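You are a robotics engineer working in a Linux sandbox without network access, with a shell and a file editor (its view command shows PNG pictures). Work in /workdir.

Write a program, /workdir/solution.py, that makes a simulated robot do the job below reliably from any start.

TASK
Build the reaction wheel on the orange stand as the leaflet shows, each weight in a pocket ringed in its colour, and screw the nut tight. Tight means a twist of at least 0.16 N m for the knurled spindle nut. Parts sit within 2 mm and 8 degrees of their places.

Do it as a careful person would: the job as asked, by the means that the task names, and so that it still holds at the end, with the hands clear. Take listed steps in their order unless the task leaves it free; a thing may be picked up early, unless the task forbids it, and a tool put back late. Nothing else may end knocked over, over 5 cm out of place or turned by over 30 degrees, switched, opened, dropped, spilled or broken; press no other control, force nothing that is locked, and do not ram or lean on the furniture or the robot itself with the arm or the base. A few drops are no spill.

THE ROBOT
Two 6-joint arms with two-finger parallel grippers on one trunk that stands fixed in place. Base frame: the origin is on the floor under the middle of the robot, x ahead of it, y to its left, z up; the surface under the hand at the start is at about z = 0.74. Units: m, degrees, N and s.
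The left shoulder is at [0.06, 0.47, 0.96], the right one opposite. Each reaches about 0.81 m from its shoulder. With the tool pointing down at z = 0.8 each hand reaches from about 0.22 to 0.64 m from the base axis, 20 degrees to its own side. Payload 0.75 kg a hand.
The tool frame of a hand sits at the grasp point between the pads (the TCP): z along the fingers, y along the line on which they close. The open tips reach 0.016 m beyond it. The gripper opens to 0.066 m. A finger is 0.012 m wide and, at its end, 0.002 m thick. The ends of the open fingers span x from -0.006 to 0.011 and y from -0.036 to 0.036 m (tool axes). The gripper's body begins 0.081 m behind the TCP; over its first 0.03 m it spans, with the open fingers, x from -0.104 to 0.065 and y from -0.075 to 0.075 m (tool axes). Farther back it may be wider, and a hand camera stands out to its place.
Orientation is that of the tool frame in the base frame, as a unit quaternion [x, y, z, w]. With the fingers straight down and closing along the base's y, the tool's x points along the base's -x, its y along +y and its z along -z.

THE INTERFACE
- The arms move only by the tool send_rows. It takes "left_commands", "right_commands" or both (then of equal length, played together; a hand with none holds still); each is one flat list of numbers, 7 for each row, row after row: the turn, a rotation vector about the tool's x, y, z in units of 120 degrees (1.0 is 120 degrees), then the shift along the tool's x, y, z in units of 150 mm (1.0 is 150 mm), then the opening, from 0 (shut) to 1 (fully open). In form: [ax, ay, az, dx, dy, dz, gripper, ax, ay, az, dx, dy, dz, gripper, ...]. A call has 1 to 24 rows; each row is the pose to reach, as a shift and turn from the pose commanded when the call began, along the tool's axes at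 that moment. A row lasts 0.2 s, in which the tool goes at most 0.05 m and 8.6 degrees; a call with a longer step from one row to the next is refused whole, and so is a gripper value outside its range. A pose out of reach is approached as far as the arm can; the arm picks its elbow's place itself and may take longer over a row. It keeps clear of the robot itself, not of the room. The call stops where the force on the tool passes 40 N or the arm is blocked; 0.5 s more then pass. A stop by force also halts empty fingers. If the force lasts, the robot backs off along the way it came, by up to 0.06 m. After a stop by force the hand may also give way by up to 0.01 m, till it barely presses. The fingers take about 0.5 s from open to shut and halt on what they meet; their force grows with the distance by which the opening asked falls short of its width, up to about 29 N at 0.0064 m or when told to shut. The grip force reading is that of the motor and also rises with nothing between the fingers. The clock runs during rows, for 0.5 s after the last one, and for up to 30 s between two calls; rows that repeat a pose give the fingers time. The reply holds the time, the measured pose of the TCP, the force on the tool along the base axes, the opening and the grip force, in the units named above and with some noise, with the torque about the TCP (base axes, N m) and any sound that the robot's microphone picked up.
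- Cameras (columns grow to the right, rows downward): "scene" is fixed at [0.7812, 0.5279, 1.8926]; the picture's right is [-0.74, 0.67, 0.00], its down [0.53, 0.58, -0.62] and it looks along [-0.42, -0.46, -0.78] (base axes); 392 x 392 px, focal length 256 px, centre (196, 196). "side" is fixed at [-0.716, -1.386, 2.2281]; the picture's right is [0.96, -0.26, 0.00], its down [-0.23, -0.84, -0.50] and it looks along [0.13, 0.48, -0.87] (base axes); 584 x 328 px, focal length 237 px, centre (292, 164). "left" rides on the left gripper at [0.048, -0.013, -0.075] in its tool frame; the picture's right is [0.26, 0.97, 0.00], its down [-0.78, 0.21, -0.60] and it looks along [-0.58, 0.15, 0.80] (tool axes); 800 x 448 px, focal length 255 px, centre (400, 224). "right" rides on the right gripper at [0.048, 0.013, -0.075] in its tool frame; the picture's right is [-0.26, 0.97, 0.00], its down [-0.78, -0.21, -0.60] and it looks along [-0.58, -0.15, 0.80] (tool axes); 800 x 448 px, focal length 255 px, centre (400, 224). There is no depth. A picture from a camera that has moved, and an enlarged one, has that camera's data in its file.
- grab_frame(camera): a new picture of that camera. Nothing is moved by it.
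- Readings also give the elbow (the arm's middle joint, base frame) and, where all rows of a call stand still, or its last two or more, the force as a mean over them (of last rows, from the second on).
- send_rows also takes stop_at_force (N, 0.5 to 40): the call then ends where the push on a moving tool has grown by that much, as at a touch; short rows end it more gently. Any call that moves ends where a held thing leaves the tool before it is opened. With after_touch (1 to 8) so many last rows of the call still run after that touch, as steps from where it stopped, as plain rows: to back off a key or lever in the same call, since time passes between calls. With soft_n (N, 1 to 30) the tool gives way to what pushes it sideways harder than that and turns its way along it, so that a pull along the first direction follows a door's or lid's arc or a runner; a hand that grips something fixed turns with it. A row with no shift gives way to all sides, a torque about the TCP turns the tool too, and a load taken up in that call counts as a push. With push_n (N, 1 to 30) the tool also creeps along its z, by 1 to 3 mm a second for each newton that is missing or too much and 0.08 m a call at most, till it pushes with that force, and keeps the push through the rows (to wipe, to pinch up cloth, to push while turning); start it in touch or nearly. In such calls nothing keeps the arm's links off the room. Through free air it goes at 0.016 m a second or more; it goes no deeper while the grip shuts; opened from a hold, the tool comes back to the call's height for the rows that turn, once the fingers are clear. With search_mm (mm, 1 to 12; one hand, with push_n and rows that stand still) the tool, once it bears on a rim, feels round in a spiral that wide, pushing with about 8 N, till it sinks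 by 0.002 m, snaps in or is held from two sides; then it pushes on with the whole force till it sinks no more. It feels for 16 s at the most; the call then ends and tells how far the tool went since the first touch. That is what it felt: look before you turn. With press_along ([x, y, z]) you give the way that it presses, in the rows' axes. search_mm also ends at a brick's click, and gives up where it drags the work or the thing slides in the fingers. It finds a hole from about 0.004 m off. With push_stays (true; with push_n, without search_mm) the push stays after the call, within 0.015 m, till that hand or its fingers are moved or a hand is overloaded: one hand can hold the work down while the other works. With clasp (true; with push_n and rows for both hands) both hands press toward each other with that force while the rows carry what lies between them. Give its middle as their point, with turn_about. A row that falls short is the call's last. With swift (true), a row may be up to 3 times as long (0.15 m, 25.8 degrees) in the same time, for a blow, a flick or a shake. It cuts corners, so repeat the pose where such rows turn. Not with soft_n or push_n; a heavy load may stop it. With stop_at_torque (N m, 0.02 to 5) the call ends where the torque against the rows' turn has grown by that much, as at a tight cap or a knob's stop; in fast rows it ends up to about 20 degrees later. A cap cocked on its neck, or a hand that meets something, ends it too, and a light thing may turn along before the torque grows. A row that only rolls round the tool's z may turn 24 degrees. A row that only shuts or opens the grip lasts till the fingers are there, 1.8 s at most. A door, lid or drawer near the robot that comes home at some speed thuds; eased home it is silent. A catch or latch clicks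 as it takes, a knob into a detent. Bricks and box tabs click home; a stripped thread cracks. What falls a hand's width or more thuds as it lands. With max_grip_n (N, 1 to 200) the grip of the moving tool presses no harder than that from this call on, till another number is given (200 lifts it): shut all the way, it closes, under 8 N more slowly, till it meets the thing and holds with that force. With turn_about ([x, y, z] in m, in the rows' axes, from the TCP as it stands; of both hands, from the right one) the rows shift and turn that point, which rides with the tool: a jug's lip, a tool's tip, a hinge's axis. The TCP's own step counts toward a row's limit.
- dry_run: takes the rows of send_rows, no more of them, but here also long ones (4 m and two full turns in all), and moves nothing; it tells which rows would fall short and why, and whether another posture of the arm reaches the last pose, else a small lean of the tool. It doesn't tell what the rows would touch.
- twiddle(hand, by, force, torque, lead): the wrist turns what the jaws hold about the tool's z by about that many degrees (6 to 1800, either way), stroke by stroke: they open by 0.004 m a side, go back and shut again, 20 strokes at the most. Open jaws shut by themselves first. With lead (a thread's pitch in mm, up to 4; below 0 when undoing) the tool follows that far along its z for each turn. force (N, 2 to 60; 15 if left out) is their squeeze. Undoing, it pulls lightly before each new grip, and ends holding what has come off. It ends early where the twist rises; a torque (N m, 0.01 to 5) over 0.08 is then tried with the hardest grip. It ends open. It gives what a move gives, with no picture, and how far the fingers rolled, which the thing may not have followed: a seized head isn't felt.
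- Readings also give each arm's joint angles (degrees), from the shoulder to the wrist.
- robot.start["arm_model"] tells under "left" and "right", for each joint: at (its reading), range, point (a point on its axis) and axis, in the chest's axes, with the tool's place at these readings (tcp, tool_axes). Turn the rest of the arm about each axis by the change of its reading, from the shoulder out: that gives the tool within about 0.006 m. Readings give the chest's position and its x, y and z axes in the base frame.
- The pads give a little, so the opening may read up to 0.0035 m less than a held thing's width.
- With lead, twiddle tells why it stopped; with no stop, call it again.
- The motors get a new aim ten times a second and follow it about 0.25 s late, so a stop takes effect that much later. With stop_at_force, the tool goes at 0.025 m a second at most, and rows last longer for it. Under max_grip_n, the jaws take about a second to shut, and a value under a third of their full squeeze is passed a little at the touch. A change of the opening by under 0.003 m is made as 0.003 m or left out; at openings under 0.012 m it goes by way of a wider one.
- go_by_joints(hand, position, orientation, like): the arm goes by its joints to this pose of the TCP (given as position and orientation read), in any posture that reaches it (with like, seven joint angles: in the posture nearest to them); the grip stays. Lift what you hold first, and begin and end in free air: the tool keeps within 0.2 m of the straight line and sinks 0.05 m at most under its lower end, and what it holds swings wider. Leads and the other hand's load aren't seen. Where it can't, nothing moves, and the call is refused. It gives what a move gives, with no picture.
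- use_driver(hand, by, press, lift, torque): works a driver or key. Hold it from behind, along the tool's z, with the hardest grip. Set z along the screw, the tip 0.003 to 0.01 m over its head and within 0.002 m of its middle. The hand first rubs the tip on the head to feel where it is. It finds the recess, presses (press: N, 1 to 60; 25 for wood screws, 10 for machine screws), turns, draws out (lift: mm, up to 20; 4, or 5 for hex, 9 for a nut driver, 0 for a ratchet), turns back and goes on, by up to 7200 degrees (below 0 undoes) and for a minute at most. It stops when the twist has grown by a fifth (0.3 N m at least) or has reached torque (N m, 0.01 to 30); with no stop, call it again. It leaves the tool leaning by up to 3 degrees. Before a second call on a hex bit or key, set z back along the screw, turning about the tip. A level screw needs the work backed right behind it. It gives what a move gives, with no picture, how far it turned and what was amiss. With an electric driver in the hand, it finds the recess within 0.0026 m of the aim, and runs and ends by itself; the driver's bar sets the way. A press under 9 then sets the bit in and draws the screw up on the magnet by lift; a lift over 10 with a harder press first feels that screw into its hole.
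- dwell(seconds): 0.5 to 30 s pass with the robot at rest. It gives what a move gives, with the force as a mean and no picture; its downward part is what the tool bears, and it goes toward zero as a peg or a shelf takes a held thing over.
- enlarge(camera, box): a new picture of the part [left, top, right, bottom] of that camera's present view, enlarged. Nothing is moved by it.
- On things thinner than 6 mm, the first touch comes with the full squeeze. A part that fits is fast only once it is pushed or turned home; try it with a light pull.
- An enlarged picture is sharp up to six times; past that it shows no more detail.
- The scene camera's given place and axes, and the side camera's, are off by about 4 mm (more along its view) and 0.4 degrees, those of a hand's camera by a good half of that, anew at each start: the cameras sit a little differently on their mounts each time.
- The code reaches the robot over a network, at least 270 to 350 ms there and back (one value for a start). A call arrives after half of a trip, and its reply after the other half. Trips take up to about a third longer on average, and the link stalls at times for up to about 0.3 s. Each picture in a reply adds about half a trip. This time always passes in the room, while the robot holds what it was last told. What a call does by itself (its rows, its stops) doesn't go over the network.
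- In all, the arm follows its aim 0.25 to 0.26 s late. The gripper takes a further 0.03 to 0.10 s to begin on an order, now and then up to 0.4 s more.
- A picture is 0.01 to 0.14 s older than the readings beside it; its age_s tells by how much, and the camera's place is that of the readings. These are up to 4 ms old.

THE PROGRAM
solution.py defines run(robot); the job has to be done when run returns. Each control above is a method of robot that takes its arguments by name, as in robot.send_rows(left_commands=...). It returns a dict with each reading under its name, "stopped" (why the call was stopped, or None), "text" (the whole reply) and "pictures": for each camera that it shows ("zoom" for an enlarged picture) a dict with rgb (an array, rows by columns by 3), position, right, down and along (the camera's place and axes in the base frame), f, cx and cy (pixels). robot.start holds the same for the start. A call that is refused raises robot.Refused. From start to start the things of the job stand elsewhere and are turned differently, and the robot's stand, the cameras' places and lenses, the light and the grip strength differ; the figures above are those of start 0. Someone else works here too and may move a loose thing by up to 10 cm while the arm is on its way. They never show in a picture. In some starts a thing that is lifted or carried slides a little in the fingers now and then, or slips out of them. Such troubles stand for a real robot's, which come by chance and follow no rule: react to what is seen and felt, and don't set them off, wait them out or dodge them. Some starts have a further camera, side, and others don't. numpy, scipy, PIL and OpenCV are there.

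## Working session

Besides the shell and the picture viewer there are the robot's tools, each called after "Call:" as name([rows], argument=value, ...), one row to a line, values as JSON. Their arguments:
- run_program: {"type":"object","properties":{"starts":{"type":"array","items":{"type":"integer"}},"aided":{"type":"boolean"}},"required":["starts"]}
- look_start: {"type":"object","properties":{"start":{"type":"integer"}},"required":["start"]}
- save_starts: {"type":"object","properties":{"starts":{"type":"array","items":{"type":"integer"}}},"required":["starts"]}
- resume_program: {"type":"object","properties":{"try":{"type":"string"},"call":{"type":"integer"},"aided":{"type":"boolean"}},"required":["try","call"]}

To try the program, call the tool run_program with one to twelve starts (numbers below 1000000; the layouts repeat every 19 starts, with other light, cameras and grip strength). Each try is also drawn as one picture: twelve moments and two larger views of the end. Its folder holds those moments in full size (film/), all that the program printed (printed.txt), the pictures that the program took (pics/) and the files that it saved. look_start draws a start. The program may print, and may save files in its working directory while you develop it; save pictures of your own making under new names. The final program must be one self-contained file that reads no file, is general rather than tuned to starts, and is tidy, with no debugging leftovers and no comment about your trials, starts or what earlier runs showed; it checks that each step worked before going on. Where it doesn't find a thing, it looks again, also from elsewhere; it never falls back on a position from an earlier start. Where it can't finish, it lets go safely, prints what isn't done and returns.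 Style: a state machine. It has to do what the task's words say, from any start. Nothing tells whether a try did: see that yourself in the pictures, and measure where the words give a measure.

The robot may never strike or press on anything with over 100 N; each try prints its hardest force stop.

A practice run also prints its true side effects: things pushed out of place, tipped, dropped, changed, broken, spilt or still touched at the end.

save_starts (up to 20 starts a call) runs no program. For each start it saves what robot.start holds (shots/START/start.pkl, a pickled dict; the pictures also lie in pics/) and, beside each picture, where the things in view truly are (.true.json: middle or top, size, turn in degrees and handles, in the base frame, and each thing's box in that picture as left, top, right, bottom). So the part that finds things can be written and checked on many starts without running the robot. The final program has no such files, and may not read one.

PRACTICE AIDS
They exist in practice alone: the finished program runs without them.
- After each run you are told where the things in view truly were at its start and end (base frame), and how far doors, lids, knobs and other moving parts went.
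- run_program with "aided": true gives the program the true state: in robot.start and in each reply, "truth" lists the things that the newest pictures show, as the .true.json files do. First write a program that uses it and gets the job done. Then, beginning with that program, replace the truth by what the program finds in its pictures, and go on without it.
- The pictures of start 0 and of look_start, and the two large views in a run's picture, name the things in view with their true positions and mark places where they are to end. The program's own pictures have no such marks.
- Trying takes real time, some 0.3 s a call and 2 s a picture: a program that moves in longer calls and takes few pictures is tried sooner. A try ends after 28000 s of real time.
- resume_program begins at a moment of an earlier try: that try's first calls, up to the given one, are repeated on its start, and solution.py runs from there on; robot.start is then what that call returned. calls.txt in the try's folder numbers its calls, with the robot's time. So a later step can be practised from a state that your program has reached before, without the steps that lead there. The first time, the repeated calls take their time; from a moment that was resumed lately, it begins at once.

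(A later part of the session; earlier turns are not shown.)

```bash
cd /workdir && cat src/b_vision.py src/d_bench.py
```

```text
# ---------------------------------------------------------------- shapes

# How the picture changes across an edge, from outside to inside (ANY: in whatever way).
ANY, LIGHT, DARK, WARM = np.array([[0, 0, 0], [.58, .58, .58], [-.58, -.58, -.58], [.82, -.41, -.41]])
WHOLE, NEAR, FAR = 0, 1, -1

# Sizes in mm. A finger's corners are x, y from the pad outward, z.
PLATE = np.array([55.0, 65.0, 10.0])
BLADE = np.array([[8, 0, 16], [8, 2.5, 16], [-1.3, 0, 16], [-1.3, 2.5, 16], [19.5, 0, -38], [19.5, 25.5, -38],
                  [-26, 6, -56], [-26, 24, -56]])
KNUCKLE = np.array([[x, y, z] for x, z in ((22, -42), (28, -49), (27, -62), (19, -70), (-15, -70), (-15, -55))
                    for y in (3, 23)])


def ring_of(count, start=0.0):
    angles = start + np.arange(count) * 2 * math.pi / count
    return np.c_[np.cos(angles), np.sin(angles), np.zeros(count)]


POCKETS = 37 * MM * ring_of(8)


def circle(eye, radius, height, cue=ANY, half=WHOLE, at=(0, 0), count=32):
    """Edge points of a level circle (sizes in mm), with their tangents, outward directions and cues."""
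    out = ring_of(count, 0.1)
    points = (np.array([at[0], at[1], height]) + radius * out) * MM
    facing = ((eye - points) * out).sum(1) / norm(eye - points)
    keep = facing * half > 0.02 if half else np.ones(count, bool)
    return np.c_[points, np.cross(Z, out), out, np.tile(cue, (count, 1))][keep]


def line(start, end, out, cue, count):
    points = np.linspace(start, end, count) * MM
    along = (points[-1] - points[0]) / norm(points[-1] - points[0])
    return np.c_[points, np.tile(np.r_[along, out, cue], (count, 1))]


def flanks(eye, radius, low, high, cue=ANY, count=5):
    """The two straight outlines of an upright cylinder."""
    distance = norm(eye[:2]) / MM
    if distance < 2 * radius:
        return np.zeros((0, 12))
    outs = [turn(Z * sign * math.acos(radius / distance)) @ np.r_[eye[:2] / MM / distance, 0] for sign in (1, -1)]
    return np.vstack([line(radius * out + low * Z, radius * out + high * Z, out, cue, count) for out in outs])


def stand_edges(eye):
    edges = [circle(eye, 25, 38, -WARM, FAR), flanks(eye, 25, 26, 35, -WARM, 3)]
    for out in ring_of(4):
        middle, along = out * PLATE, np.cross(Z, out) * PLATE * 0.9
        level = 0 if (eye / MM - middle) @ out > 0 else PLATE[2] - 0.4
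        edges.append(line(middle - along + level * Z, middle + along + level * Z, out, WARM, 24))
    return edges + [circle(eye, 3.4, 11, -WARM, FAR, (48 * a, 58 * b), 10) for a in (1, -1) for b in (1, -1)]


def spacer_edges(eye):
    return [circle(eye, 13, 9.7, half=FAR), circle(eye, 13, 0.3, half=NEAR), flanks(eye, 13, 2, 8, count=3),
            circle(eye, 6.5, 10, half=NEAR, count=20)]


def wheel_edges(eye):
    rings = [circle(eye, radius, 12, cue, at=pocket / MM, count=14)
             for pocket in POCKETS for radius, cue in ((10.4, LIGHT), (7.4, DARK))]
    return rings + [circle(eye, 49.8, 11.7, DARK, FAR), circle(eye, 49.8, 0.3, DARK, NEAR)]


def cap_edges(eye):
    return [circle(eye, 6.2, 20), circle(eye, 7, 19.2, half=NEAR), flanks(eye, 7, 11, 17, count=3)]


def weight_edges(eye):
    return cap_edges(eye) + [circle(eye, 7, 0.8, half=NEAR), flanks(eye, 7, 3, 9, count=3)]


def disc_edges(eye):
    return [circle(eye, 39, 3, count=64), circle(eye, 12.85, 12.9, count=20), circle(eye, 13, 3, half=NEAR, count=16)]


def nut_edges(eye):
    return [circle(eye, 14.72, 15, count=48), circle(eye, 14.72, 4.1, half=NEAR, count=48),
            flanks(eye, 15, 6, 13, count=3), circle(eye, 4.33, 15, count=20)]


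def fingertip_edges(eye):
    """Outline of the tips of the open fingers, in the tool's frame."""
    return [line(np.multiply(start, [1, sign, 1]), np.multiply(end, [1, sign, 1]), out, DARK, 8)
            for sign in (1, -1) for start, end, out in (([7.4, 33.05, 15.7], [0, 32.95, 15.45], Z),
                                                        ([-2.6, 33.4, 11.7], [-10.4, 35.55, -10.25], -X),
                                                        ([9.1, 37, 12.6], [14, 47.05, -11.2], X))]


def fingers(gap):
    """The corners of the blades and knuckles of both fingers, in the tool's frame."""
    return [(piece * MM + gap / 2 * Y) * [1, sign, 1] for piece in (BLADE, KNUCKLE) for sign in (1, -1)]


# ---------------------------------------------------------------- pictures

class View:
    """A picture with the pose of its camera and a mask of what the fingers leave free."""

    def __init__(self, picture, camera, balance=1.0):
        self.rgb = picture['rgb'].astype(np.float32) * np.float32(balance)
        self.f, self.middle = picture['f'], np.array([picture['cx'], picture['cy']])
        self.camera = camera
        self.free = np.zeros(self.rgb.shape[:2], np.float32)
        self.free[2:-2, 2:-2] = 1

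    def project(self, points):
        local = (points - self.camera[:3, 3]) @ self.camera[:3, :3]
        return self.middle + self.f * local[..., :2] / np.maximum(local[..., 2:], 0.005)

    def scale(self, point):
        """Pixels per metre at a point."""
        return self.f / max((point - self.camera[:3, 3]) @ self.camera[:3, 2], 0.02)

    def hide(self, points):
        hull = cv2.convexHull(np.clip(self.project(points), -5000, 5000).astype(np.int32))
        cv2.fillConvexPoly(self.free, hull, 0)

    def hide_fingers(self, tool, gap):
        for corners in fingers(gap):
            self.hide(apply(tool, np.vstack([corners + 0.8 * MM * d for d in (X, -X, Y, -Y, Z)])))

    def sample(self, image, pixels):
        grid = (pixels.reshape(-1, pixels.shape[-2], 2) - 0.5).astype(np.float32)
        values = cv2.remap(image, grid[..., 0], grid[..., 1], cv2.INTER_LINEAR)
        return values.reshape(pixels.shape[:-1] + image.shape[2:])

    def sees(self, points):
        return self.sample(self.free, self.project(points)) > 0.99

    def blurred(self, pixels):
        return cv2.GaussianBlur(self.rgb, (0, 0), pixels)


def outline(view, shape, T):
    """Points, tangents and cues of a shape's edges; the tangents run clockwise round it in the picture."""
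    eye = apply(inv(T), view.camera[:3, 3])
    points, tangents, outward, cues = np.split(np.vstack(shape(eye)), 4, axis=1)
    return points, tangents * np.sign((np.cross(tangents, outward) * (eye - points)).sum(1))[:, None], cues


def trace(view, points, tangents):
    """Pixels of edge points with their outward normals."""
    pixels = view.project(points)
    along = view.project(points + 0.1 * MM * tangents) - pixels
    return pixels, np.stack([along[..., 1], -along[..., 0]], -1) / (norm(along)[..., None] + 1e-9)


def contrast(change, cues):
    return np.where(cues.any(-1), (change * cues).sum(-1), norm(change))


def best_match(view, shape, poses, spacing):
    """Of many poses, about `spacing` apart, the one whose edges suit the picture best."""
    poses = np.array(poses)
    middle = poses[len(poses) // 2]
    points, tangents, cues = outline(view, shape, middle)
    blur = max(0.5 * spacing * view.scale(middle[:3, 3]), 0.7)
    image, axes = view.blurred(blur), poses[:, :3, :3].transpose(0, 2, 1)
    pixels, normals = trace(view, points @ axes + poses[:, None, :3, 3], tangents @ axes)
    strength = contrast(view.sample(image, pixels - blur * normals) - view.sample(image, pixels + blur * normals), cues)
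    free = view.sample(view.free, pixels)
    scores = (free * strength / (np.abs(strength) + 25)).sum(1) / (free.sum(1) + 0.2 * len(points))
    return poses[np.argmax(scores)]


Fit = namedtuple('Fit', 'pose quality seen information')


def fit(view, shape, T, freedom, reach):
    """Lays a shape on the picture's edges, which lie within `reach` of pose T.

    `freedom` is how far it may turn and shift in its own axes. The quality is the share of its visible
    outline that lies on an edge.
    """
    start, scale = T, view.scale(T[:3, 3])
    grain = max(1.0, 0.12 * MM * scale)
    image = view.blurred(0.6 * grain)
    prior = 1 / np.maximum(freedom, 1e-6) ** 2
    for span in np.geomspace(max(reach * scale, 2 * grain), 2 * grain, 4):
        points, tangents, cues = outline(view, shape, T)
        pixels, normals = trace(view, apply(T, points), tangents @ T[:3, :3].T)
        offsets = np.arange(-span - 1.5 * grain, span + 1.6 * grain, grain / 2)
        across = pixels[:, None] + offsets[:, None] * normals[:, None]
        profile = sum(view.sample(image, across + k * grain * normals[:, None, ::-1] * [1, -1]) for k in (-1, 0, 1)) / 3
        strength, offsets = contrast(profile[:, :-4] - profile[:, 4:], cues[:, None]), offsets[2:-2]
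        before, here, after = strength[:, :-2], strength[:, 1:-1], strength[:, 2:]
        merit = (np.where((here >= before) & (here >= after) & (here > 7), here / (np.abs(here) + 30), 0)
                 * np.exp(-(offsets[1:-1] / span) ** 2))
        index = np.arange(len(points)), merit.argmax(1)
        bend = np.minimum(before - 2 * here + after, -1e-6)[index]
        found = pixels + normals * (offsets[1:-1][index[1]] + grain / 4 * (before - after)[index] / bend)[:, None]
        visible = view.sample(view.free, pixels) > 0.99
        usable = visible & (merit[index] > 0)
        for _ in range(4):
            miss, *nudged = [((view.project(apply(T @ step(d), points)) - found) * normals).sum(1)
                             for d in np.vstack([np.zeros(6), 1e-6 * np.eye(6)])]
            slopes = (np.array(nudged) - miss) / 1e-6
            weighted = slopes * usable / (1 + (4 * miss / span) ** 2) / (0.7 * grain) ** 2
            information = weighted @ slopes.T
            T = T @ step(-np.linalg.solve(information + np.diag(prior), weighted @ miss + prior * step_between(start, T)))
    agreeing = usable & (np.abs(miss) < max(0.8, 0.3 * MM * scale))
    return Fit(T, agreeing.sum() / max(visible.sum(), 8), visible.mean(), information)


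def shifts(T, reach, spacing, axes=(X, Y)):
    """Poses on a grid round T, shifted along its own axes."""
    steps = np.arange(-round(reach / spacing), round(reach / spacing) + 1) * spacing
    return [T @ pose(np.array(amounts) @ np.array(axes)) for amounts in itertools.product(steps, repeat=len(axes))]


def leeway(tilt=0.0, spin=0.0, across=0.0, rise=0.0):
    """Freedom for a fit, from degrees and mm."""
    return np.array([tilt * DEG, tilt * DEG, spin * DEG, across * MM, across * MM, rise * MM])


# ---------------------------------------------------------------- colours

MAT, RED, ORANGE, YELLOW, GREEN, BLUE, GREY, BLACK = range(8)
HUES = np.array([178, 0, -40, -72, -150, 135]) * DEG
MAT_COLOUR = np.array([0.59, 1.0, 0.98])


def white_balance(picture):
    """Gains that give the table's mat, the commonest cool colour in a picture, its true hue."""
    pixels = picture['rgb'][::4, ::4].reshape(-1, 3).astype(float)
    cool = pixels[(pixels[:, 1] > 1.25 * pixels[:, 0]) & (pixels[:, 2] > 0.7 * pixels[:, 1]) & (pixels[:, 1] > 50)]
    return MAT_COLOUR / np.median(cool / cool[:, 1:2], axis=0) if len(cool) > 100 else np.ones(3)


def colours(view):
    """The colour of each pixel, by name."""
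    rgb = view.blurred(0.7)
    log = np.log(rgb + 3)
    chroma = log[..., 0] - log[..., 1] + 1j * (log[..., 2] - log[..., 1])
    names = np.abs(wrap(np.angle(chroma)[..., None] - HUES)).argmin(-1).astype(np.uint8)
    names[np.abs(chroma) < 0.25] = GREY
    light = rgb.max(-1)
    usual = np.percentile(light[view.free > 0], 60)
    names[light < np.where(names == GREY, 0.6, 0.3) * usual] = BLACK
    return names


def colours_at(view, names, points):
    """The colours that points have in the picture; -1 where they are out of sight."""
    pixels = view.project(points).astype(int)
    column, row = (np.clip(pixels[..., k], 0, names.shape[1 - k] - 1) for k in (0, 1))
    return np.where(view.free[row, column] > 0, names[row, column].astype(int), -1)


# ---------------------------------------------------------------- the parts, and finding them

# rim: radii between which its top shows `colour`; width: where it is gripped; tips: height of the finger tips then.
Kind = namedtuple('Kind', 'name colour shape radius height rim face width tips')
STAND = Kind('stand', ORANGE, stand_edges, 0.085, 0.095, (0.030, 0.052), 0.010, 0, 0)
SPACER = Kind('spacer', BLUE, spacer_edges, 0.013, 0.010, (0.008, 0.012), 0.010, 0.026, 0.002)
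WHEEL = Kind('wheel', BLACK, wheel_edges, 0.050, 0.023, (0.010, 0.047), 0.012, 0.026, 0.0135)
DISC = Kind('clamp disc', GREY, disc_edges, 0.039, 0.013, (0.014, 0.036), 0.003, 0.026, 0.005)
NUT = Kind('nut', GREEN, nut_edges, 0.015, 0.015, (0.006, 0.013), 0.015, 0.030, 0.004)
WEIGHTS = {colour: Kind(f'{name} weight', colour, weight_edges, 0.007, 0.020, (0, 0.0045), 0.020, 0.014, 0.011)
           for colour, name in ((RED, 'red'), (GREY, 'steel'), (YELLOW, 'brass'))}
RINGS = (YELLOW, GREY, RED, GREY) * 2
KINDS = [WHEEL, DISC, NUT, SPACER, *WEIGHTS.values()]

CELL = 1.5 * MM
GRID = np.stack(np.meshgrid(np.arange(0.18, 0.82, CELL), np.arange(-0.42, 0.58, CELL), [TABLE], indexing='ij'), -1)[:, :, 0]


def round_share(mask, inner, outer):
    """For each cell, the share of a ring round it that the mask covers."""
    steps = np.arange(-math.ceil(outer / CELL), math.ceil(outer / CELL) + 1) * CELL
    radii = np.hypot(*np.meshgrid(steps, steps))
    ring = ((radii >= inner) & (radii <= outer)).astype(np.float32)
    return cv2.filter2D(mask.astype(np.float32), -1, ring / ring.sum(), borderType=cv2.BORDER_CONSTANT)


def spots(plan, kind):
    """The places in a colour plan of the table that look like a kind of thing, the likeliest first."""
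    inside = round_share(plan == kind.colour, *kind.rim)
    around = round_share(plan == MAT, kind.radius + 4 * MM, kind.radius + 14 * MM)
    alone = round_share(plan == kind.colour, kind.radius + 2 * MM, kind.radius + 8 * MM) < 0.36
    score = (inside + around) * (inside > (0.45 if kind.radius >= WHEEL.radius else 0.65)) * (around > 0.3) * alone
    places = []
    while score.max() > 0 and len(places) < 8:
        places.append(GRID[np.unravel_index(score.argmax(), score.shape)])
        score[norm(GRID - places[-1]) < kind.radius + 12 * MM] = 0
    return places


def spun(poses, angles):
    return [T @ pose(rotation=turn(Z * angle * DEG)) for T in poses for angle in angles]


def measure(view, kind, T, reach, freedom, angles=(0,), names=None):
    """Finds a thing within `reach` of pose T, or turned from it by one of the angles; first by colour, if named."""
    spacing, guide = max(reach / 5, 0.5 * MM), copy.copy(view)
    if names is not None:
        guide.rgb = np.dstack([names == kind.colour] * 3) * np.float32(60)
    T = best_match(guide, kind.shape, spun(shifts(T, reach, spacing), angles), spacing)
    return fit(view, kind.shape, T, freedom, max(1.5 * spacing, 1.2 * MM))


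def ring_colours(view, names, T):
    """The colour of each ring of a wheel at pose T; None where it cannot be told."""
    seen = colours_at(view, names, apply(T, POCKETS[:, None] + 8.9 * MM * ring_of(24) + WHEEL.face * Z))
    votes = np.array([(seen == RED).sum(1), (seen == GREY).sum(1), np.isin(seen, (YELLOW, ORANGE)).sum(1)])
    return [(RED, GREY, YELLOW)[v.argmax()] if v.max() >= 6 else None for v in votes.T]


def yellow_first(view, names, T):
    """The wheel's pose with x through the yellow pockets, which is along its slotted bore."""
    rings = ring_colours(view, names, T)
    marks = [sum(rings[(first + k) % 8] == colour for k, colour in enumerate(RINGS))
             for first in range(4)]
    return T @ pose(rotation=turn(Z * np.argmax(marks) * 45 * DEG)) if max(marks) >= 4 else None


def find_parts(view, names):
    """The loose parts that stand on the table in a picture, as (kind, pose)."""
    found, plans = [], {}
    for kind in KINDS:
        if kind.face not in plans:
            plans[kind.face] = colours_at(view, names, GRID + kind.face * Z)
        for place in spots(plans[kind.face], kind):
            taken = any(norm(T[:3, 3] - place) < other.radius + kind.radius for other, T in found)
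            if taken or norm(place - view.camera[:3, 3]) > 0.45:
                continue
            if kind is WHEEL:
                seen = measure(view, kind, pose(place), 10 * MM, leeway(0, 10, 5, 0), range(0, 45, 5))
                T = yellow_first(view, names, seen.pose)
            else:
                seen = measure(view, kind, pose(place), 10 * MM, leeway(0, 0, 5, 0), names=names)
                T = seen.pose
            if T is not None and seen.quality > 0.6 and seen.seen > 0.7:
                found.append((kind, T))
    return found


class Part:
    def __init__(self, kind, T):
        self.kind, self.pose = kind, T

    @property
    def place(self):
        return self.pose[:3, 3]

    def corners(self, margin=0.0):
        """Points round its foot and its top."""
        rim = (self.kind.radius + margin) * ring_of(16)
        return apply(self.pose, np.vstack([rim, rim + (self.kind.height + margin) * Z]))


# ---------------------------------------------------------------- the bench

# Heights on the stand: the spindle's tip, and the seats of the parts.
TIP, SEAT = 0.095, {'spacer': 0.044, 'wheel': 0.054, 'clamp disc': 0.077, 'nut': 0.0905}
POCKET_FLOOR = 0.003
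BODY = np.array(list(itertools.product(np.linspace(-0.104, 0.065, 12), np.linspace(-0.075, 0.075, 11), [-0.081])))


def hand_points(opening):
    """Points on the fingers and under the gripper's body, with the room that each of them needs."""
    blades = [a + share * (b - a) for corners in fingers(opening)[:2] for a, b in itertools.product(corners[:4], corners)
              for share in (0, 0.06, 0.12, 0.25, 0.45, 0.7, 1)]
    points = np.vstack([np.unique(np.round(blades, 3), axis=0), *fingers(opening)[2:], BODY])
    return points, np.interp(-points[:, 2], [-0.005, 0.081], [2 * MM, 8 * MM])


class Bench:
    """What is known of the table: the stand, the parts on it, the loose parts and the bare mat between them."""

    def __init__(self, stand):
        self.stand, self.mounted, self.loose = stand, [], []
        self.bare = np.zeros(GRID.shape[:2], bool)
        self.clutter = np.zeros(GRID.shape[:2])

    def on_spindle(self, height):
        return self.stand[:3, 3] + height * Z

    def note(self, view):
        """Brings the knowledge up to date with a picture."""
        names = colours(view)
        view.hide(Part(WHEEL, pose(self.on_spindle(0.057))).corners(1 * MM) if len(self.mounted) > 1
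                  else Part(NUT, pose(self.on_spindle(0.040))).corners(8 * MM))
        found = [Part(*each) for each in find_parts(view, names)]

        def superseded(part):
            top = apply(part.pose, part.kind.rim[1] * ring_of(12) + part.kind.face * Z)
            return ((colours_at(view, names, top[None]) == MAT).mean() > 0.9
                    or any(norm(new.place - part.place) < new.kind.radius + part.kind.radius for new in found))

        self.loose = [part for part in self.loose if not superseded(part)] + found
        self.bare |= (colours_at(view, names, GRID) == MAT) & (norm(GRID - view.camera[:3, 3]) < 0.6)
        for place, radius in [(self.on_spindle(0), STAND.radius)] + [(part.place, part.kind.radius) for part in found]:
            self.bare |= norm(GRID - place) < radius + 0.012
        # Whatever else covers the mat, such as the leaflet, is taken for a steep hill.
        self.clutter = 1.8 * CELL * cv2.distanceTransform((~self.bare).astype(np.uint8), cv2.DIST_L2, 3)

    def cells(self, points):
        return tuple(np.clip((points - GRID[0, 0])[:, :2] / CELL, 0, np.array(self.bare.shape) - 1).astype(int).T)

    def free_round(self, places):
        """The radius of bare, empty mat round each place."""
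        to_clutter = CELL * cv2.distanceTransform(self.bare.astype(np.uint8), cv2.DIST_L2, 3)[self.cells(places)]
        to_parts = [norm((places - part.place)[:, :2]) - part.kind.radius for part in self.loose]
        return np.min([to_clutter - 0.01, norm(places - self.on_spindle(0)) - STAND.radius, *to_parts], axis=0)

    def room(self, points, but=None, finished=False):
        """For each point, about how far it is from everything on the table, except one part."""
        stack = [(0.042, 0.040), (0.015, 0.044), (0.006, TIP)] + [(WHEEL.radius, 0.080), (0.015, 0.091)] * finished
        posts = [(self.on_spindle(0), radius, top) for radius, top in stack]
        for part in self.loose + self.mounted:
            if part is not but:
                posts += [(part.place, part.kind.radius, part.kind.face), (part.place, part.kind.width / 2, part.kind.height)]
        places, radii, tops = (np.array(column) for column in zip(*posts))
        offsets = points[:, None] - places
        to_posts = np.maximum(norm(offsets[..., :2]) - radii, offsets[..., 2] - tops).min(1)
        to_plate = (np.abs(apply(inv(self.stand), points)) - PLATE * MM).max(1)
        hill = self.clutter[self.cells(points)]
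        to_hill = np.where(hill > 5 * MM, 0.5 * (points[:, 2] - TABLE - hill), 1.0)
        return np.min([to_posts, to_plate, to_hill], axis=0)
```

```bash
cd /workdir && cat src/e_plan.py src/z_dev.py build.py ed.py ep.py fv.py
```

```text
# ---------------------------------------------------------------- planning grasps

PAD = np.array([0.0033, 0, 0.0115])
SPARE = 0.013
ROLLS = np.array([0, 20, -20, 40, -40, 60, -60, 80, -80]) * DEG
Plan = namedtuple('Plan', 'cost arm part held spot')


def hold(kind, lean, centred=False):
    """The pose of a part in a hand that leans by this much. A centred part is on the tool's own axis."""
    pad = PAD * [not centred, 1, 1]
    above_tips = (0.016 - pad[2]) * math.cos(lean) + (0.008 - pad[0]) * math.sin(lean)
    return pose(pad) @ inv(pose((kind.tips + above_tips) * Z, turn(-Y * lean) @ FINGERS_DOWN))


def facing(arm, place, roll=0.0):
    """An upright pose at a place, turned by `roll` from pointing away from the shoulder."""
    return pose(place, turn(Z * (bearing(arm.side, place) + roll)))


def strain(arm, T):
    """What it costs the arm to work at pose T and to come to it from above; infinite if it cannot."""
    ease = min(arm.ease(T), arm.ease(raised(T, 0.15)))
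    return math.inf if ease < 0 else max(0.0, 12 - ease / DEG) + 0.05 * np.abs(arm.joints_for(T)[3::2]).sum() / DEG


class Planner:
    """Chooses which hand takes a part and how, and where a part that is out of the left hand's way is put down."""

    def __init__(self, bench, left, right):
        self.bench, self.left, self.right = bench, left, right
        self.hands = {kind.name: hand_points(kind.width + SPARE) for kind in KINDS}

    def cost(self, arm, T, part, finished=False):
        """The cost of having the open hand round a part at tool pose T."""
        cost = strain(arm, T)
        if cost == math.inf:
            return cost
        points, needs = self.hands[part.kind.name]
        room = min((self.bench.room(apply(T, points), part, finished) - needs).min(),
                   apply(T, BODY)[:, 2].min() - TABLE - 8 * MM)
        return math.inf if room < 0 else cost + 2 * max(0.0, 6 - room / MM)

    def grasps(self, arm, part, leans, direct=False, finished=False):
        """The best grasp at each lean, as (cost, pose of the part in the hand)."""
        for lean in leans:
            held = hold(part.kind, lean * DEG, centred=direct and part.kind is NUT)
            tools = [facing(arm, part.place, roll) @ inv(held) for roll in ROLLS]
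            options = [(self.cost(arm, T, part, finished), inv(T) @ part.pose) for T in tools]
            if direct and part.kind is WHEEL:
                options = [(cost + self.mounting(WHEEL, held, self.bench.on_spindle(SEAT['wheel']))[0], held)
                           for cost, held in options]
            cost, held = min(options, key=lambda option: option[0])
            if cost < math.inf:
                yield cost + 0.3 * abs(lean - (15 if part.kind.shape is weight_edges else 0)), held

    def mounting(self, kind, held, place):
        """The best tool pose for setting a held part upright at a place on the stand, with its cost."""
        if kind is WHEEL:
            tools = [pose(place, self.bench.stand[:3, :3] @ turn(Z * yaw * DEG)) @ inv(held) for yaw in (90, -90)]
        else:
            tools = [facing(self.left, place, roll) @ inv(squared(held)) for roll in ROLLS[:5]]
        return min(((strain(self.left, T), T) for T in tools), key=lambda option: option[0])

    def direct(self, part, finished=False):
        """A plan to take a part with the left hand straight to the stand, or None."""
        leans = (0,) if part.kind is NUT else (10, 15, 20, 25) if part.kind.shape is weight_edges else (0, 5, 10, 15)
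        plans = [Plan(cost, self.left, part, held, None) for cost, held in self.grasps(self.left, part, leans, True, finished)]
        return min(plans, key=lambda plan: plan.cost, default=None)

    def relay(self, part, finished=False):
        """A plan to bring a part to where the left hand can take it, or None."""
        grasps = sorted(((cost, arm, held) for arm in (self.right, self.left)
                         for cost, held in self.grasps(arm, part, range(0, 56, 5), False, finished)), key=lambda grasp: grasp[0])
        for cost, arm, held in grasps[:8]:
            spot = self.spot(arm, part, held)
            if spot is not None:
                return Plan(100 + cost, arm, part, held, spot)
        return None

    def spot(self, arm, part, held):
        """A tool pose for putting a held part down on bare mat where the left hand can take it, or None."""
        places = GRID[::12, ::12].reshape(-1, 3)
        room = self.bench.free_round(places) - part.kind.radius
        reach = norm((places - SHOULDER['left'])[:, :2])
        costs = norm(places - part.place) + 6 * np.maximum(0, 0.04 - room) + 4 * np.maximum(0, reach - 0.56)
        usable = (room > 0.018) & (reach < 0.64) & (reach > 0.3)
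        for place in places[usable][np.argsort(costs[usable])]:
            tools = [facing(arm, place, roll) @ inv(squared(held)) for roll in ROLLS[:5]]
            cost, T = min(((self.cost(arm, T, part), T) for T in tools), key=lambda option: option[0])
            if cost < 15 and self.direct(Part(part.kind, T @ held), finished=True):
                return T
        return None


def squared(held):
    """The pose of a round part in the hand, turned about its axis until its y is along the fingers' closing."""
    return held @ pose(rotation=turn(Z * math.atan2(-held[1, 0], held[1, 1])))


import pickle, time, traceback
np.set_printoptions(precision=1, suppress=True, linewidth=200)
class Dev:
    def __init__(s):
        s.out=open('log.txt','w');s.fits=[];s.job=None;s.t0=time.time();s.calls=0;s.npic=0;s.truth=None;s.snaps={}
    def p(s,*a):print(*a,file=s.out,flush=True)
    def run(s,r):
        s.calls=FROM
        for name in ('send_rows','grab_frame','enlarge'):
            def wrapped(*a,_f=getattr(r,name),_n=name,**k):
                s.calls+=1;out=_f(*a,**k)
                if _n!='send_rows':s.npic+=1;s.truth=out.get('truth')
                extra=[l for l in out['text'].split('\n') if not l.startswith(('right','left','chest','time')) and _n=='send_rows']
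                if out['stopped'] or len(extra)>0:s.p('  !!',s.calls,out['stopped'],extra)
                return out
            setattr(r,name,wrapped)
        if RESUME is not None:
            a,b=r.grab_frame(camera='left'),r.grab_frame(camera='right');A=pickle.loads(RESUME)[1]['arms'];r.start=dict({**A['left']['reading'],**A['right']['reading']},pictures={**a['pictures'],**b['pictures']})
        s.job=job=Job(r)
        sb=job.setback
        def setback(reason,state):s.p('SETBACK',s.calls,reason);return sb(reason,state)
        job.setback=setback
        try:job.run()
        except StopIteration:pass
        except Exception:s.p(traceback.format_exc());print(traceback.format_exc()[-900:])
        pickle.dump(s.fits,open('fits.pkl','wb'));pickle.dump(s.snaps,open('snaps.pkl','wb'))
        print('real %.0f s, cpu %.0f s, %d calls, %d pictures'%(time.time()-s.t0,time.process_time(),s.calls,s.npic))
    def pack(s,job):
        def kd(k):return k.name if k else None
        def part(p):return (p.kind.name,p.pose.copy())
        b=job.bench
        d=dict(arms={k:{n:copy.deepcopy(getattr(a,n)) for n in ('reading','given_mount','mount','balance','errors','lag','command','opening')}|dict(holding=kd(a.holding)) for k,a in job.arms.items()},
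               active=job.active.side,stand=b.stand,bare=np.packbits(b.bare),mounted=[part(p) for p in b.mounted],loose=[part(p) for p in b.loose],
               empty=list(job.empty_pockets),held=job.active.held,plan=job.plan and (job.plan.arm.side,part(job.plan.part),job.plan.held,job.plan.spot))
        for a in d['arms'].values():a['reading']={k:v for k,v in a['reading'].items() if k.startswith(('left','right'))}
        return d
    def begin(s,job,state):
        if RESUME is None:return state
        name,d=pickle.loads(RESUME);K={k.name:k for k in KINDS};part=lambda t:Part(K[t[0]],t[1])
        for k,a in d['arms'].items():
            for n,v in a.items():setattr(job.arms[k],n,K.get(v) if n=='holding' else v)
        job.active=job.arms[d['active']];b=job.bench=Bench(d['stand']);b.bare=np.unpackbits(d['bare'])[:b.bare.size].reshape(b.bare.shape)>0
        b.clutter=1.8*CELL*cv2.distanceTransform((~b.bare).astype(np.uint8),cv2.DIST_L2,3)
        b.mounted=[part(t) for t in d['mounted']];b.loose=[part(t) for t in d['loose']];job.empty_pockets=d['empty'];job.active.held=d['held']
        job.wheel=b.mounted[1] if len(b.mounted)>1 else None;job.planner=Planner(b,job.left,job.right)
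        if d['plan']:
            pp=part(d['plan'][1]);pp=next((q for q in b.loose if norm(q.place-pp.place)<1e-3),pp);job.plan=Plan(0,job.arms[d['plan'][0]],pp,*d['plan'][2:])
        return State[name]
    def state(s,job,state):
        s.p('==',state.name,'call',s.calls,'t%.0f'%job.left.reading['time'] if 'time' in job.left.reading else '')
        if job.bench:s.snaps[s.calls]=(state.name,s.pack(job))
        if STOP(job,state):raise StopIteration
    def world(s):
        return pose([0.49203,0.11,TABLE])@inv(s.job.bench.stand) if s.job.bench else np.eye(4)
    def step(s,sv,target,sink,gain,sweep):
        a=sv.arm;d=(sv.place-target)/MM
        s.p('    %d d %5.1f %5.1f z %5.1f (%5.1f) lvl %5.1f load %4.1f sink %.1f g %.1f sw %.1f'%(s.calls,d[0],d[1],(sv.place[2]-TABLE)/MM,d[2],(sv.level-TABLE)/MM,sv.load,sink/MM,gain,sweep/MM),'rot',turn_of(a.pose[:3,:3]@sv.axes.T)/DEG,'F',a.read('ft_force'))
    def keep(s,tag,view,kind,seen):
        s.fits.append(dict(tag=tag,call=s.calls,npic=s.npic,f=view.f,middle=view.middle,camera=view.camera,tool=view.tool,free=np.packbits(view.free>0),shape=kind.shape.__name__,kind=kind.name,pose=seen.pose,quality=seen.quality,balance=s.job.active.balance,truth=s.truth,world=s.world()))
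    def show(s,tag,view,kind,seen,expected=None):
        s.keep(tag,view,kind,seen)
        if expected is not None:s.p('  #%d'%(len(s.fits)-1),tag,kind.name,'q %.2f seen %.2f'%(seen.quality,seen.seen),'off',(seen.pose[:3,3]-expected[:3,3])/MM,turn_of(seen.pose[:3,:3]@expected[:3,:3].T)/DEG)
    def held(s,a,view,kind,seen):
        s.keep('held',view,kind,seen);h=inv(view.tool)@seen.pose
        s.p('  #%d'%(len(s.fits)-1),'held',kind.name,'q %.2f seen %.2f'%(seen.quality,seen.seen),'foot',h[:3,3]/MM,'change',(h[:3,3]-a.held[:3,3])/MM,turn_of(h[:3,:3]@a.held[:3,:3].T)/DEG,'gap',a.read('finger_gap'),a.read('grip_force'))
    def calibrated(s,a,stand):
        r=np.array([step_between(stand,a.pose_at(j)@seen) for j,seen,w in a.sightings]).reshape(-1,6)
        s.p('  cal',a.side,len(r),'q',np.array([f['quality']*100 for f in s.fits[-8:]]),a.errors[:9]/DEG,a.errors[9:12]/MM,'hand',a.errors[12:15]/DEG,a.errors[15:]/MM,'mount',(a.mount-a.given_mount)[:3,3]/MM,'rms %.2f deg %.2f mm'%(r[:,:3].std()/DEG,r[:,3:].std()/MM),None if stand is None else stand[:3,3]/MM)
    def bench(s,job):
        s.p('  bench',[(p.kind.name[:5],*(apply(s.world(),p.place)[:2]/MM).round().astype(int).tolist()) for p in job.bench.loose])
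    def plan(s,p):
        T=p.part.pose@inv(p.held)
        s.p('  plan',p.arm.side,p.part.kind.name,apply(s.world(),p.part.place)/MM,'cost %.1f lean %.0f'%(p.cost,math.acos(min(1,-T[2,2]))/DEG),'joints',p.arm.joints_for(T)/DEG,None if p.spot is None else apply(s.world()@p.spot,p.held[:3,3])/MM)
    def roll(s,a):s.p('    %d roll %.1f lag %.2f'%(s.calls,a.joints[5]/DEG,(a.command-a.joints)[5]/DEG),'tq',a.read('wrist_torque').tolist(),'foot',(apply(a.pose,s.job.servo.point)-s.job.bench.on_spindle(0))/MM,'F',a.read('ft_force'),a.read('finger_gap'),a.read('grip_force'))
    def nut(s,job):
        if s.truth is not None:s.p('  nut',[(t['yaw'],t['foot_top_z']) for t in job.robot.grab_frame(camera='left')['truth'] if 'nut' in t['name']])
    def lost(s,job):s.p('  lost at',apply(s.world(),job.active.pose[:3,3])/MM,job.active.read('finger_gap'),[(t['name'][:9],t.get('middle'),t['size']) for t in job.robot.grab_frame(camera='scene').get('truth',[]) if job.plan and job.plan.part.kind.name.split()[-1] in t['name']])
dev=Dev()
# build.py [final] | build.py dev [stop-expression] [run-folder call]
import sys,pickle,re
src=''.join(open(f'/workdir/src/{f}.py').read() for f in ('a_core','b_vision','c_arm','d_bench','e_plan','f_job'))
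if sys.argv[1]=='final':
    src=''.join(l for l in src.splitlines(True) if not l.rstrip().endswith('#dev'))
else:
    stop=sys.argv[2] if len(sys.argv)>2 else 'False';res=None
    if len(sys.argv)>3:res=pickle.dumps(pickle.load(open(f'/workdir/runs/{sys.argv[3]}/snaps.pkl','rb'))[int(sys.argv[4])])
    src+=f'\nSTOP=lambda job,state:{stop}\nRESUME={res!r}\nFROM={int(sys.argv[4]) if res else 0}\n'+open('/workdir/src/z_dev.py').read()
open('/workdir/solution.py','w').write(src);compile(src,'solution.py','exec');print(len(src.splitlines()),'lines')
def sub(path,*pairs):
    path='/workdir/src/'+path+'.py';s=open(path).read()
    for a,b in pairs:
        assert a in s,(path,a)
        s=s.replace(a,b)
    open(path,'w').write(s)
def between(path,a,b,new):
    path='/workdir/src/'+path+'.py';s=open(path).read();i=s.index(a);j=s.index(b,i+1) if b else len(s)
    open(path,'w').write(s[:i]+new+s[j:])
# ep.py run pattern [nth] [before] : the lines before a setback
import sys,re
L=open(f'/workdir/runs/{sys.argv[1]}/log.txt').read().split('\n');I=[i for i,l in enumerate(L) if re.search(sys.argv[2],l)];i=I[int(sys.argv[3]) if len(sys.argv)>3 else 0]
n=int(sys.argv[4]) if len(sys.argv)>4 else 0;m=int(sys.argv[5]) if len(sys.argv)>5 else 1
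a=i-n if n else max(k for k in range(i) if L[k].startswith('== MOUNT'))
for l in L[a:i+m]:print(re.sub(r' +',' ',re.sub(r' rot \[.*?\]','',l))[:130])
# fv.py run cols scale idx... : overlays of logged fits
exec(open('/workdir/dv.py').read())
import glob,re
def load(run):
    F=pickle.load(open(f'/workdir/runs/{run}/fits.pkl','rb'));files=sorted([f for f in glob.glob(f'/workdir/runs/{run}/pics/*.png') if not f.split('/')[-1].startswith('000')],key=lambda f:int(f.split('/')[-1].split('_')[0]))
    files=files[-int(re.search(r'(\d+) pictures',open(f'/workdir/runs/{run}/printed.txt').read())[1]):]
    for e in F:e['file']=files[e['npic']-1] if e['npic']<=len(files) else None
    return F
def view(e):
    v=View(dict(rgb=np.array(Image.open(e['file']).convert('RGB')),f=e['f'],cx=e['middle'][0],cy=e['middle'][1]),e['camera'],e['balance']);v.tool=e['tool']
    v.free=np.unpackbits(e['free'])[:v.free.size].reshape(v.free.shape).astype('f');return v
if __name__=='__main__' and len(sys.argv)>4:
    F=load(sys.argv[1]);ims=[];sc=float(sys.argv[3])
    for i in map(int,sys.argv[4:]):
        e=F[i];im=overlay(view(e),[(globals()[e['shape']],e['pose'])])[:,100:700].copy();im=cv2.resize(im,None,fx=sc,fy=sc,interpolation=cv2.INTER_AREA);cv2.putText(im,f"{i} {e['tag']} {e['quality']:.2f}",(4,14),0,0.5,(255,255,255),1);ims.append(im)
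    sheet(ims,int(sys.argv[2]))
```

```bash
cd /workdir && cat src/x9.py src/x8.py; ls runs | tr '\n' ' '; python3 ep.py 024_start2 'did not go in' 0 | head -60
```

```text
import pickle
def run(robot):
    a=Arm(robot,'left');log=[]
    p=np.array([0.49,0.147,0.86]);T=pose(p,aimed('left',p,15*DEG))
    a.move(shifted(T,0.08*Z));a.move(T,0.006)
    base=a.command.copy();E=np.eye(6)*DEG
    D=[lambda c:[c+3*E[5],c],
       lambda c:[c+0.25*E[0]+0.8*E[4],c-0.2*E[0]-0.6*E[4],c+0.1*E[0]+0.3*E[4],c],
       lambda c:[c+0.8*E[3]+0.8*E[4],c-0.8*E[3]-0.8*E[4],c+0.4*E[3]+0.4*E[4],c-0.2*E[3]-0.2*E[4],c],
       lambda c:[c+3*E[5],c-3*E[5],c+3*E[5],c-2*E[5],c],
       lambda c:[c]]
    rng=np.random.default_rng(0);pts=rng.uniform(-1.5,1.5,(30,2))*MM
    for tag,d in enumerate(D):
        for x in pts:
            c=a.joints_for(shifted(a.pose_at(base),np.r_[x,0]))
            a.play(d(c));log.append((tag,c.copy(),a.joints.copy(),a.read('ft_force')))
    pickle.dump(log,open('log.pkl','wb'))

def peak_of_stand(view):
    gx,gy=np.meshgrid(np.arange(0.2,0.75,0.002),np.arange(-0.4,0.55,0.002),indexing='ij')
    P=np.stack([gx,gy,0*gx+TABLE+0.01],-1)
    c=colours_at(view,colours(view),P)
    m=cv2.morphologyEx((c==ORANGE).astype('u1'),cv2.MORPH_OPEN,np.ones((3,3)))
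    s=cv2.blur(m.astype('f'),(55,55));i=np.unravel_index(s.argmax(),s.shape)
    n,l=cv2.connectedComponents(m);near=norm(P-P[i])<0.03*2
    k=np.bincount(l[near&(m>0)]).argmax()
    (x,y),(w,h),a=cv2.minAreaRect((P[l==k][:,:2]/MM).astype('f'))
    print('stand',s.max(),x,y,w,h,a)
    return pose([x*MM,y*MM,TABLE],turn(Z*wrap((a+90*(w>h))*DEG,math.pi)))
def viewpoint(arm,point,distance,lean,side,spin):
    for extra in range(0,50,3):
        R=aimed(arm.side,point,(lean+extra)*DEG)@turn(X*side*DEG)@turn(Z*spin*DEG)
        T=pose(point-R@[0.015,0,distance],R)
        if arm.ease(T)>8*DEG:return T
def run(robot):
    np.set_printoptions(precision=2,suppress=True,linewidth=170)
    L,R=Arm(robot,'left'),Arm(robot,'right');arms=dict(left=L,right=R)
    def park(a):
        p=SHOULDER[a.side]*[1,0.75,1]+[0.27,0,0.02];a.move(pose(p,aimed(a.side,p)))
    p=robot.enlarge(camera='scene',box=[60,170,280,390])['pictures']['zoom']
    stand=peak_of_stand(View(p,camera_of(p),white_balance(p)));LOG=[]
    park(R)
    for a in (L,R):
        for k,v in enumerate([(0.26,0,0,0),(0.23,0,15,50),(0.21,0,-15,-50),(0.19,25,0,0),(0.18,15,20,110),(0.18,15,-20,-110),(0.16,0,0,0),(0.16,-15,0,30)]):
            T=viewpoint(a,stand[:3,3]+0.01*Z,*v)
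            if T is None:print('skip',v);continue
            a.move(T)
            if k==0:print('mount',a.find_mount(),(a.mount[:3,3]-a.given_mount[:3,3])/MM)
            view=a.look(stand[:3,3]+0.01*Z,0.26 if k<2 else 0.2)
            guess=peak_of_stand(view) if k==0 else stand
            r=best_match(view,stand_edges,[t@pose(rotation=turn(Z*y*DEG)) for t in shifts(guess,16*MM,4*MM) for y in (-4,0,4)],4*MM)
            s=fit(view,stand_edges,r,leeway(4,4,10,10),6*MM);s=fit(view,stand_edges,s.pose,leeway(4,4,10,10),2*MM)
            d=step_between(stand,s.pose);print(a.side,v,'q %.2f %.2f'%(s.quality,s.seen),d[:3]/DEG,d[3:]/MM,a.joints/DEG)
            LOG.append(dict(view=view,fit=s.pose,side=a.side,tag='cal'))
            if s.quality>0.5:stand=a.calibrate(view,s,stand,a is R)
        print(a.errors[:9]/DEG,a.errors[9:12]/MM,a.errors[12:15]/DEG,a.errors[15:]/MM,stand[:3,3]/MM,turn_of(stand[:3,:3])/DEG)
        for j,seen,w in a.sightings:d=step_between(stand,a.pose_at(j)@seen);print('   ',d[:3]/DEG,d[3:]/MM)
        for x in (0.32,0.47,0.62):
          for y in ((0.3,0.1) if a is L else (-0.15,0.05)):
            T=viewpoint(a,np.array([x,y,TABLE]),0.22,0,0,0)
            if T is None:print('skip',x,y);continue
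            a.move(T);LOG.append(dict(view=a.look(),side=a.side,tag='survey'))
        park(a)
    import pickle
    for e in LOG:
        v=e.pop('view');e.update(rgb=np.clip(v.rgb,0,255).astype('u1'),f=v.f,middle=v.middle,camera=v.camera,free=v.free.astype('u1'))
    pickle.dump(LOG,open('log.pkl','wb'))
002_start1 003_start0 004_start0 005_start0 005_start3 005_start5 006_start0 006_start3 007_start0 008_start0 009_start0 009_start3 010_start0 011_start0 012_start0 013_start0 014_start0 015_start0 017_start0 017_start3 018_start0 019_start0 020_start0 021_start0 022_start0 023_start0 024_start1 024_start2 024_start3 024_start4 024_start5 024_start6 025_start2 025_start3 025_start4 026_start2 026_start3 026_start4 == MOUNT call 183 t270
 #26 held brass weight q 0.92 seen 0.68 foot [ 5.7 0.1 27.2] change [ 0.1 -0. -0.4] [-0.2 -0.2 0. ] gap 0.0125 30.7
 188 d 0.2 -2.7 z 83.7 ( 25.9) lvl 83.7 load 0.9 sink 0.0 g 0.5 sw 0.0 F [ 0.4 -0.4 1.5]
 189 d -2.6 -0.8 z 81.9 ( 24.2) lvl 83.7 load -0.7 sink 0.0 g 0.5 sw 0.0 F [-2.2 1.3 -0.1]
 190 d -2.3 -0.6 z 81.8 ( 24.1) lvl 83.7 load -0.5 sink 0.0 g 0.5 sw 0.0 F [-1.8 0.5 0.1]
 191 d 0.1 -1.5 z 82.4 ( 24.7) lvl 83.7 load -0.7 sink 0.0 g 0.5 sw 0.0 F [-0.4 1.2 -0.1]
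 192 d 0.1 -1.4 z 82.2 ( 24.5) lvl 83.7 load -0.3 sink 0.0 g 0.5 sw 0.0 F [-0.2 0.1 0.3]
 193 d -0.4 -0.3 z 80.5 ( 22.8) lvl 83.7 load 0.5 sink 0.0 g 0.5 sw 0.0 F [ 1.7 -1.4 1.1]
 194 d -0.3 -0.1 z 78.8 ( 7.1) lvl 80.2 load 0.2 sink 3.5 g 0.4 sw 0.0 F [ 0.4 -1.4 0.8]
 195 d 0.1 -0.1 z 77.3 ( 5.6) lvl 76.7 load 0.4 sink 3.5 g 0.4 sw 0.0 F [ 0.8 -1.1 1.1]
 196 d -2.0 2.0 z 72.0 ( 0.3) lvl 73.2 load -0.7 sink 3.5 g 0.4 sw 0.0 F [-2.1 2.1 0.1]
 197 d -0.9 1.0 z 71.4 ( 13.7) lvl 73.2 load -1.0 sink 0.0 g 0.5 sw 0.0 F [-1.9 1.2 -0.3]
 198 d 0.5 0.3 z 71.3 ( 13.6) lvl 73.2 load 0.3 sink 0.0 g 0.5 sw 0.0 F [-2.7 1.2 1. ]
 199 d 0.6 0.3 z 71.2 ( 13.5) lvl 73.2 load 0.0 sink 0.0 g 0.5 sw 0.0 F [-1. 1.2 0.7]
 200 d 0.7 0.3 z 71.2 ( 13.5) lvl 73.2 load -0.4 sink 0.0 g 0.5 sw 0.0 F [-2.2 1.3 0.3]
 201 d 1.2 0.9 z 71.1 ( 13.4) lvl 73.2 load 0.0 sink 0.0 g 0.5 sw 0.0 F [0.1 0.5 0.7]
 202 d 1.2 1.1 z 70.1 ( 12.4) lvl 73.2 load -0.9 sink 0.0 g 0.5 sw 0.0 F [-1.2 0.4 -0.2]
 203 d 1.9 -0.1 z 70.2 ( 12.5) lvl 70.2 load 1.1 sink 3.0 g 0.0 sw 0.0 F [ 1.4 -0.4 1.8]
 204 d 2.5 -0.3 z 69.0 ( 11.2) lvl 68.2 load -0.1 sink 2.0 g 0.0 sw 0.0 F [ 1.1 -0.1 0.6]
 205 d 1.7 0.2 z 66.9 ( 9.2) lvl 65.3 load 2.4 sink 2.9 g 0.0 sw 0.0 F [-0.5 0. 3.1]
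 206 d 1.8 0.1 z 65.8 ( 8.1) lvl 64.2 load 3.5 sink 1.1 g 0.0 sw 0.0 F [-1.7 1.3 4.2]
 207 d 1.8 0.1 z 65.7 ( 8.0) lvl 63.9 load 3.2 sink 0.3 g 0.0 sw 0.0 F [-1.2 1.4 3.9]
 208 d 2.7 -1.0 z 65.4 ( 7.6) lvl 63.3 load 4.9 sink 0.6 g 0.0 sw 1.0 F [0.7 0.1 5.6]
 209 d 2.7 -0.9 z 65.4 ( 7.6) lvl 63.9 load 4.9 sink -0.6 g 0.0 sw 0.0 F [-0.2 0.5 5.6]
 210 d 2.7 -0.9 z 65.4 ( 7.6) lvl 64.6 load 4.1 sink -0.6 g 0.0 sw 0.0 F [0.9 0. 4.8]
 211 d 2.1 -0.6 z 65.4 ( 7.6) lvl 64.6 load 4.1 sink -0.1 g 0.0 sw 1.0 F [-0.7 0.6 4.8]
 212 d 2.6 -0.8 z 65.3 ( 7.5) lvl 64.7 load 3.7 sink -0.1 g 0.0 sw 1.5 F [ 0.6 -0.1 4.4]
 213 d 2.8 -0.9 z 65.3 ( 7.5) lvl 64.5 load 4.2 sink 0.2 g 0.0 sw 2.0 F [ 0.7 -0.3 4.9]
 214 d 3.0 -0.6 z 65.4 ( 7.6) lvl 64.6 load 3.5 sink -0.1 g 0.0 sw 2.5 F [0.5 0.9 4.2]
 215 d 3.4 -0.5 z 65.6 ( 7.8) lvl 64.3 load 2.3 sink 0.3 g 0.0 sw 3.0 F [ 1. -1.3 3. ]
 216 d 3.3 -0.2 z 65.2 ( 7.4) lvl 63.1 load 4.8 sink 1.2 g 0.0 sw 3.0 F [-0.9 0.8 5.5]
 217 d 3.2 0.1 z 65.3 ( 7.5) lvl 63.7 load 2.9 sink -0.6 g 0.0 sw 3.0 F [ 0.4 -1.1 3.6]
 218 d 3.1 0.1 z 65.2 ( 7.4) lvl 62.9 load 4.2 sink 0.8 g 0.0 sw 3.0 F [0.4 0.4 4.9]
SETBACK 219 the brass weight did not go in
```

```bash
cd /workdir && for s in 1 2 3 4 5 6; do echo "--- $s"; grep -E 'SETBACK' runs/024_start$s/log.txt | cut -c1-100; done; grep -n -B22 'CHECK call 368' runs/024_start1/log.txt | sed 's/ rot \[[^]]*\]//' | tr -s ' ' | cut -c1-130
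```

```text
--- 1
SETBACK 175 a move was stopped: row 1 steps farther than a row can; nothing moved
SETBACK 368 the steel weight is not on the stand
SETBACK 462 the steel weight did not go in
SETBACK 466 the steel weight has turned in the fingers
SETBACK 510 the steel weight did not go in
SETBACK 535 the steel weight is not on the stand
SETBACK 677 the steel weight is not between the fingers
--- 2
SETBACK 219 the brass weight did not go in
SETBACK 222 the brass weight has turned in the fingers
SETBACK 534 the steel weight did not go in
SETBACK 538 the steel weight has turned in the fingers
--- 3
SETBACK 120 the steel weight is not where it was
SETBACK 267 the steel weight did not go in
SETBACK 270 the steel weight has turned in the fingers
SETBACK 434 the red weight did not go in
--- 4
SETBACK 295 the steel weight is not down in its place
SETBACK 325 the steel weight did not go in
SETBACK 348 the steel weight did not go in
SETBACK 352 the steel weight has turned in the fingers
SETBACK 374 the steel weight did not go in
SETBACK 401 the steel weight did not go in
SETBACK 405 the steel weight has turned in the fingers
--- 5
SETBACK 159 the wheel is not between the fingers
SETBACK 312 the steel weight did not go in
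SETBACK 316 the steel weight has turned in the fingers
--- 6
```

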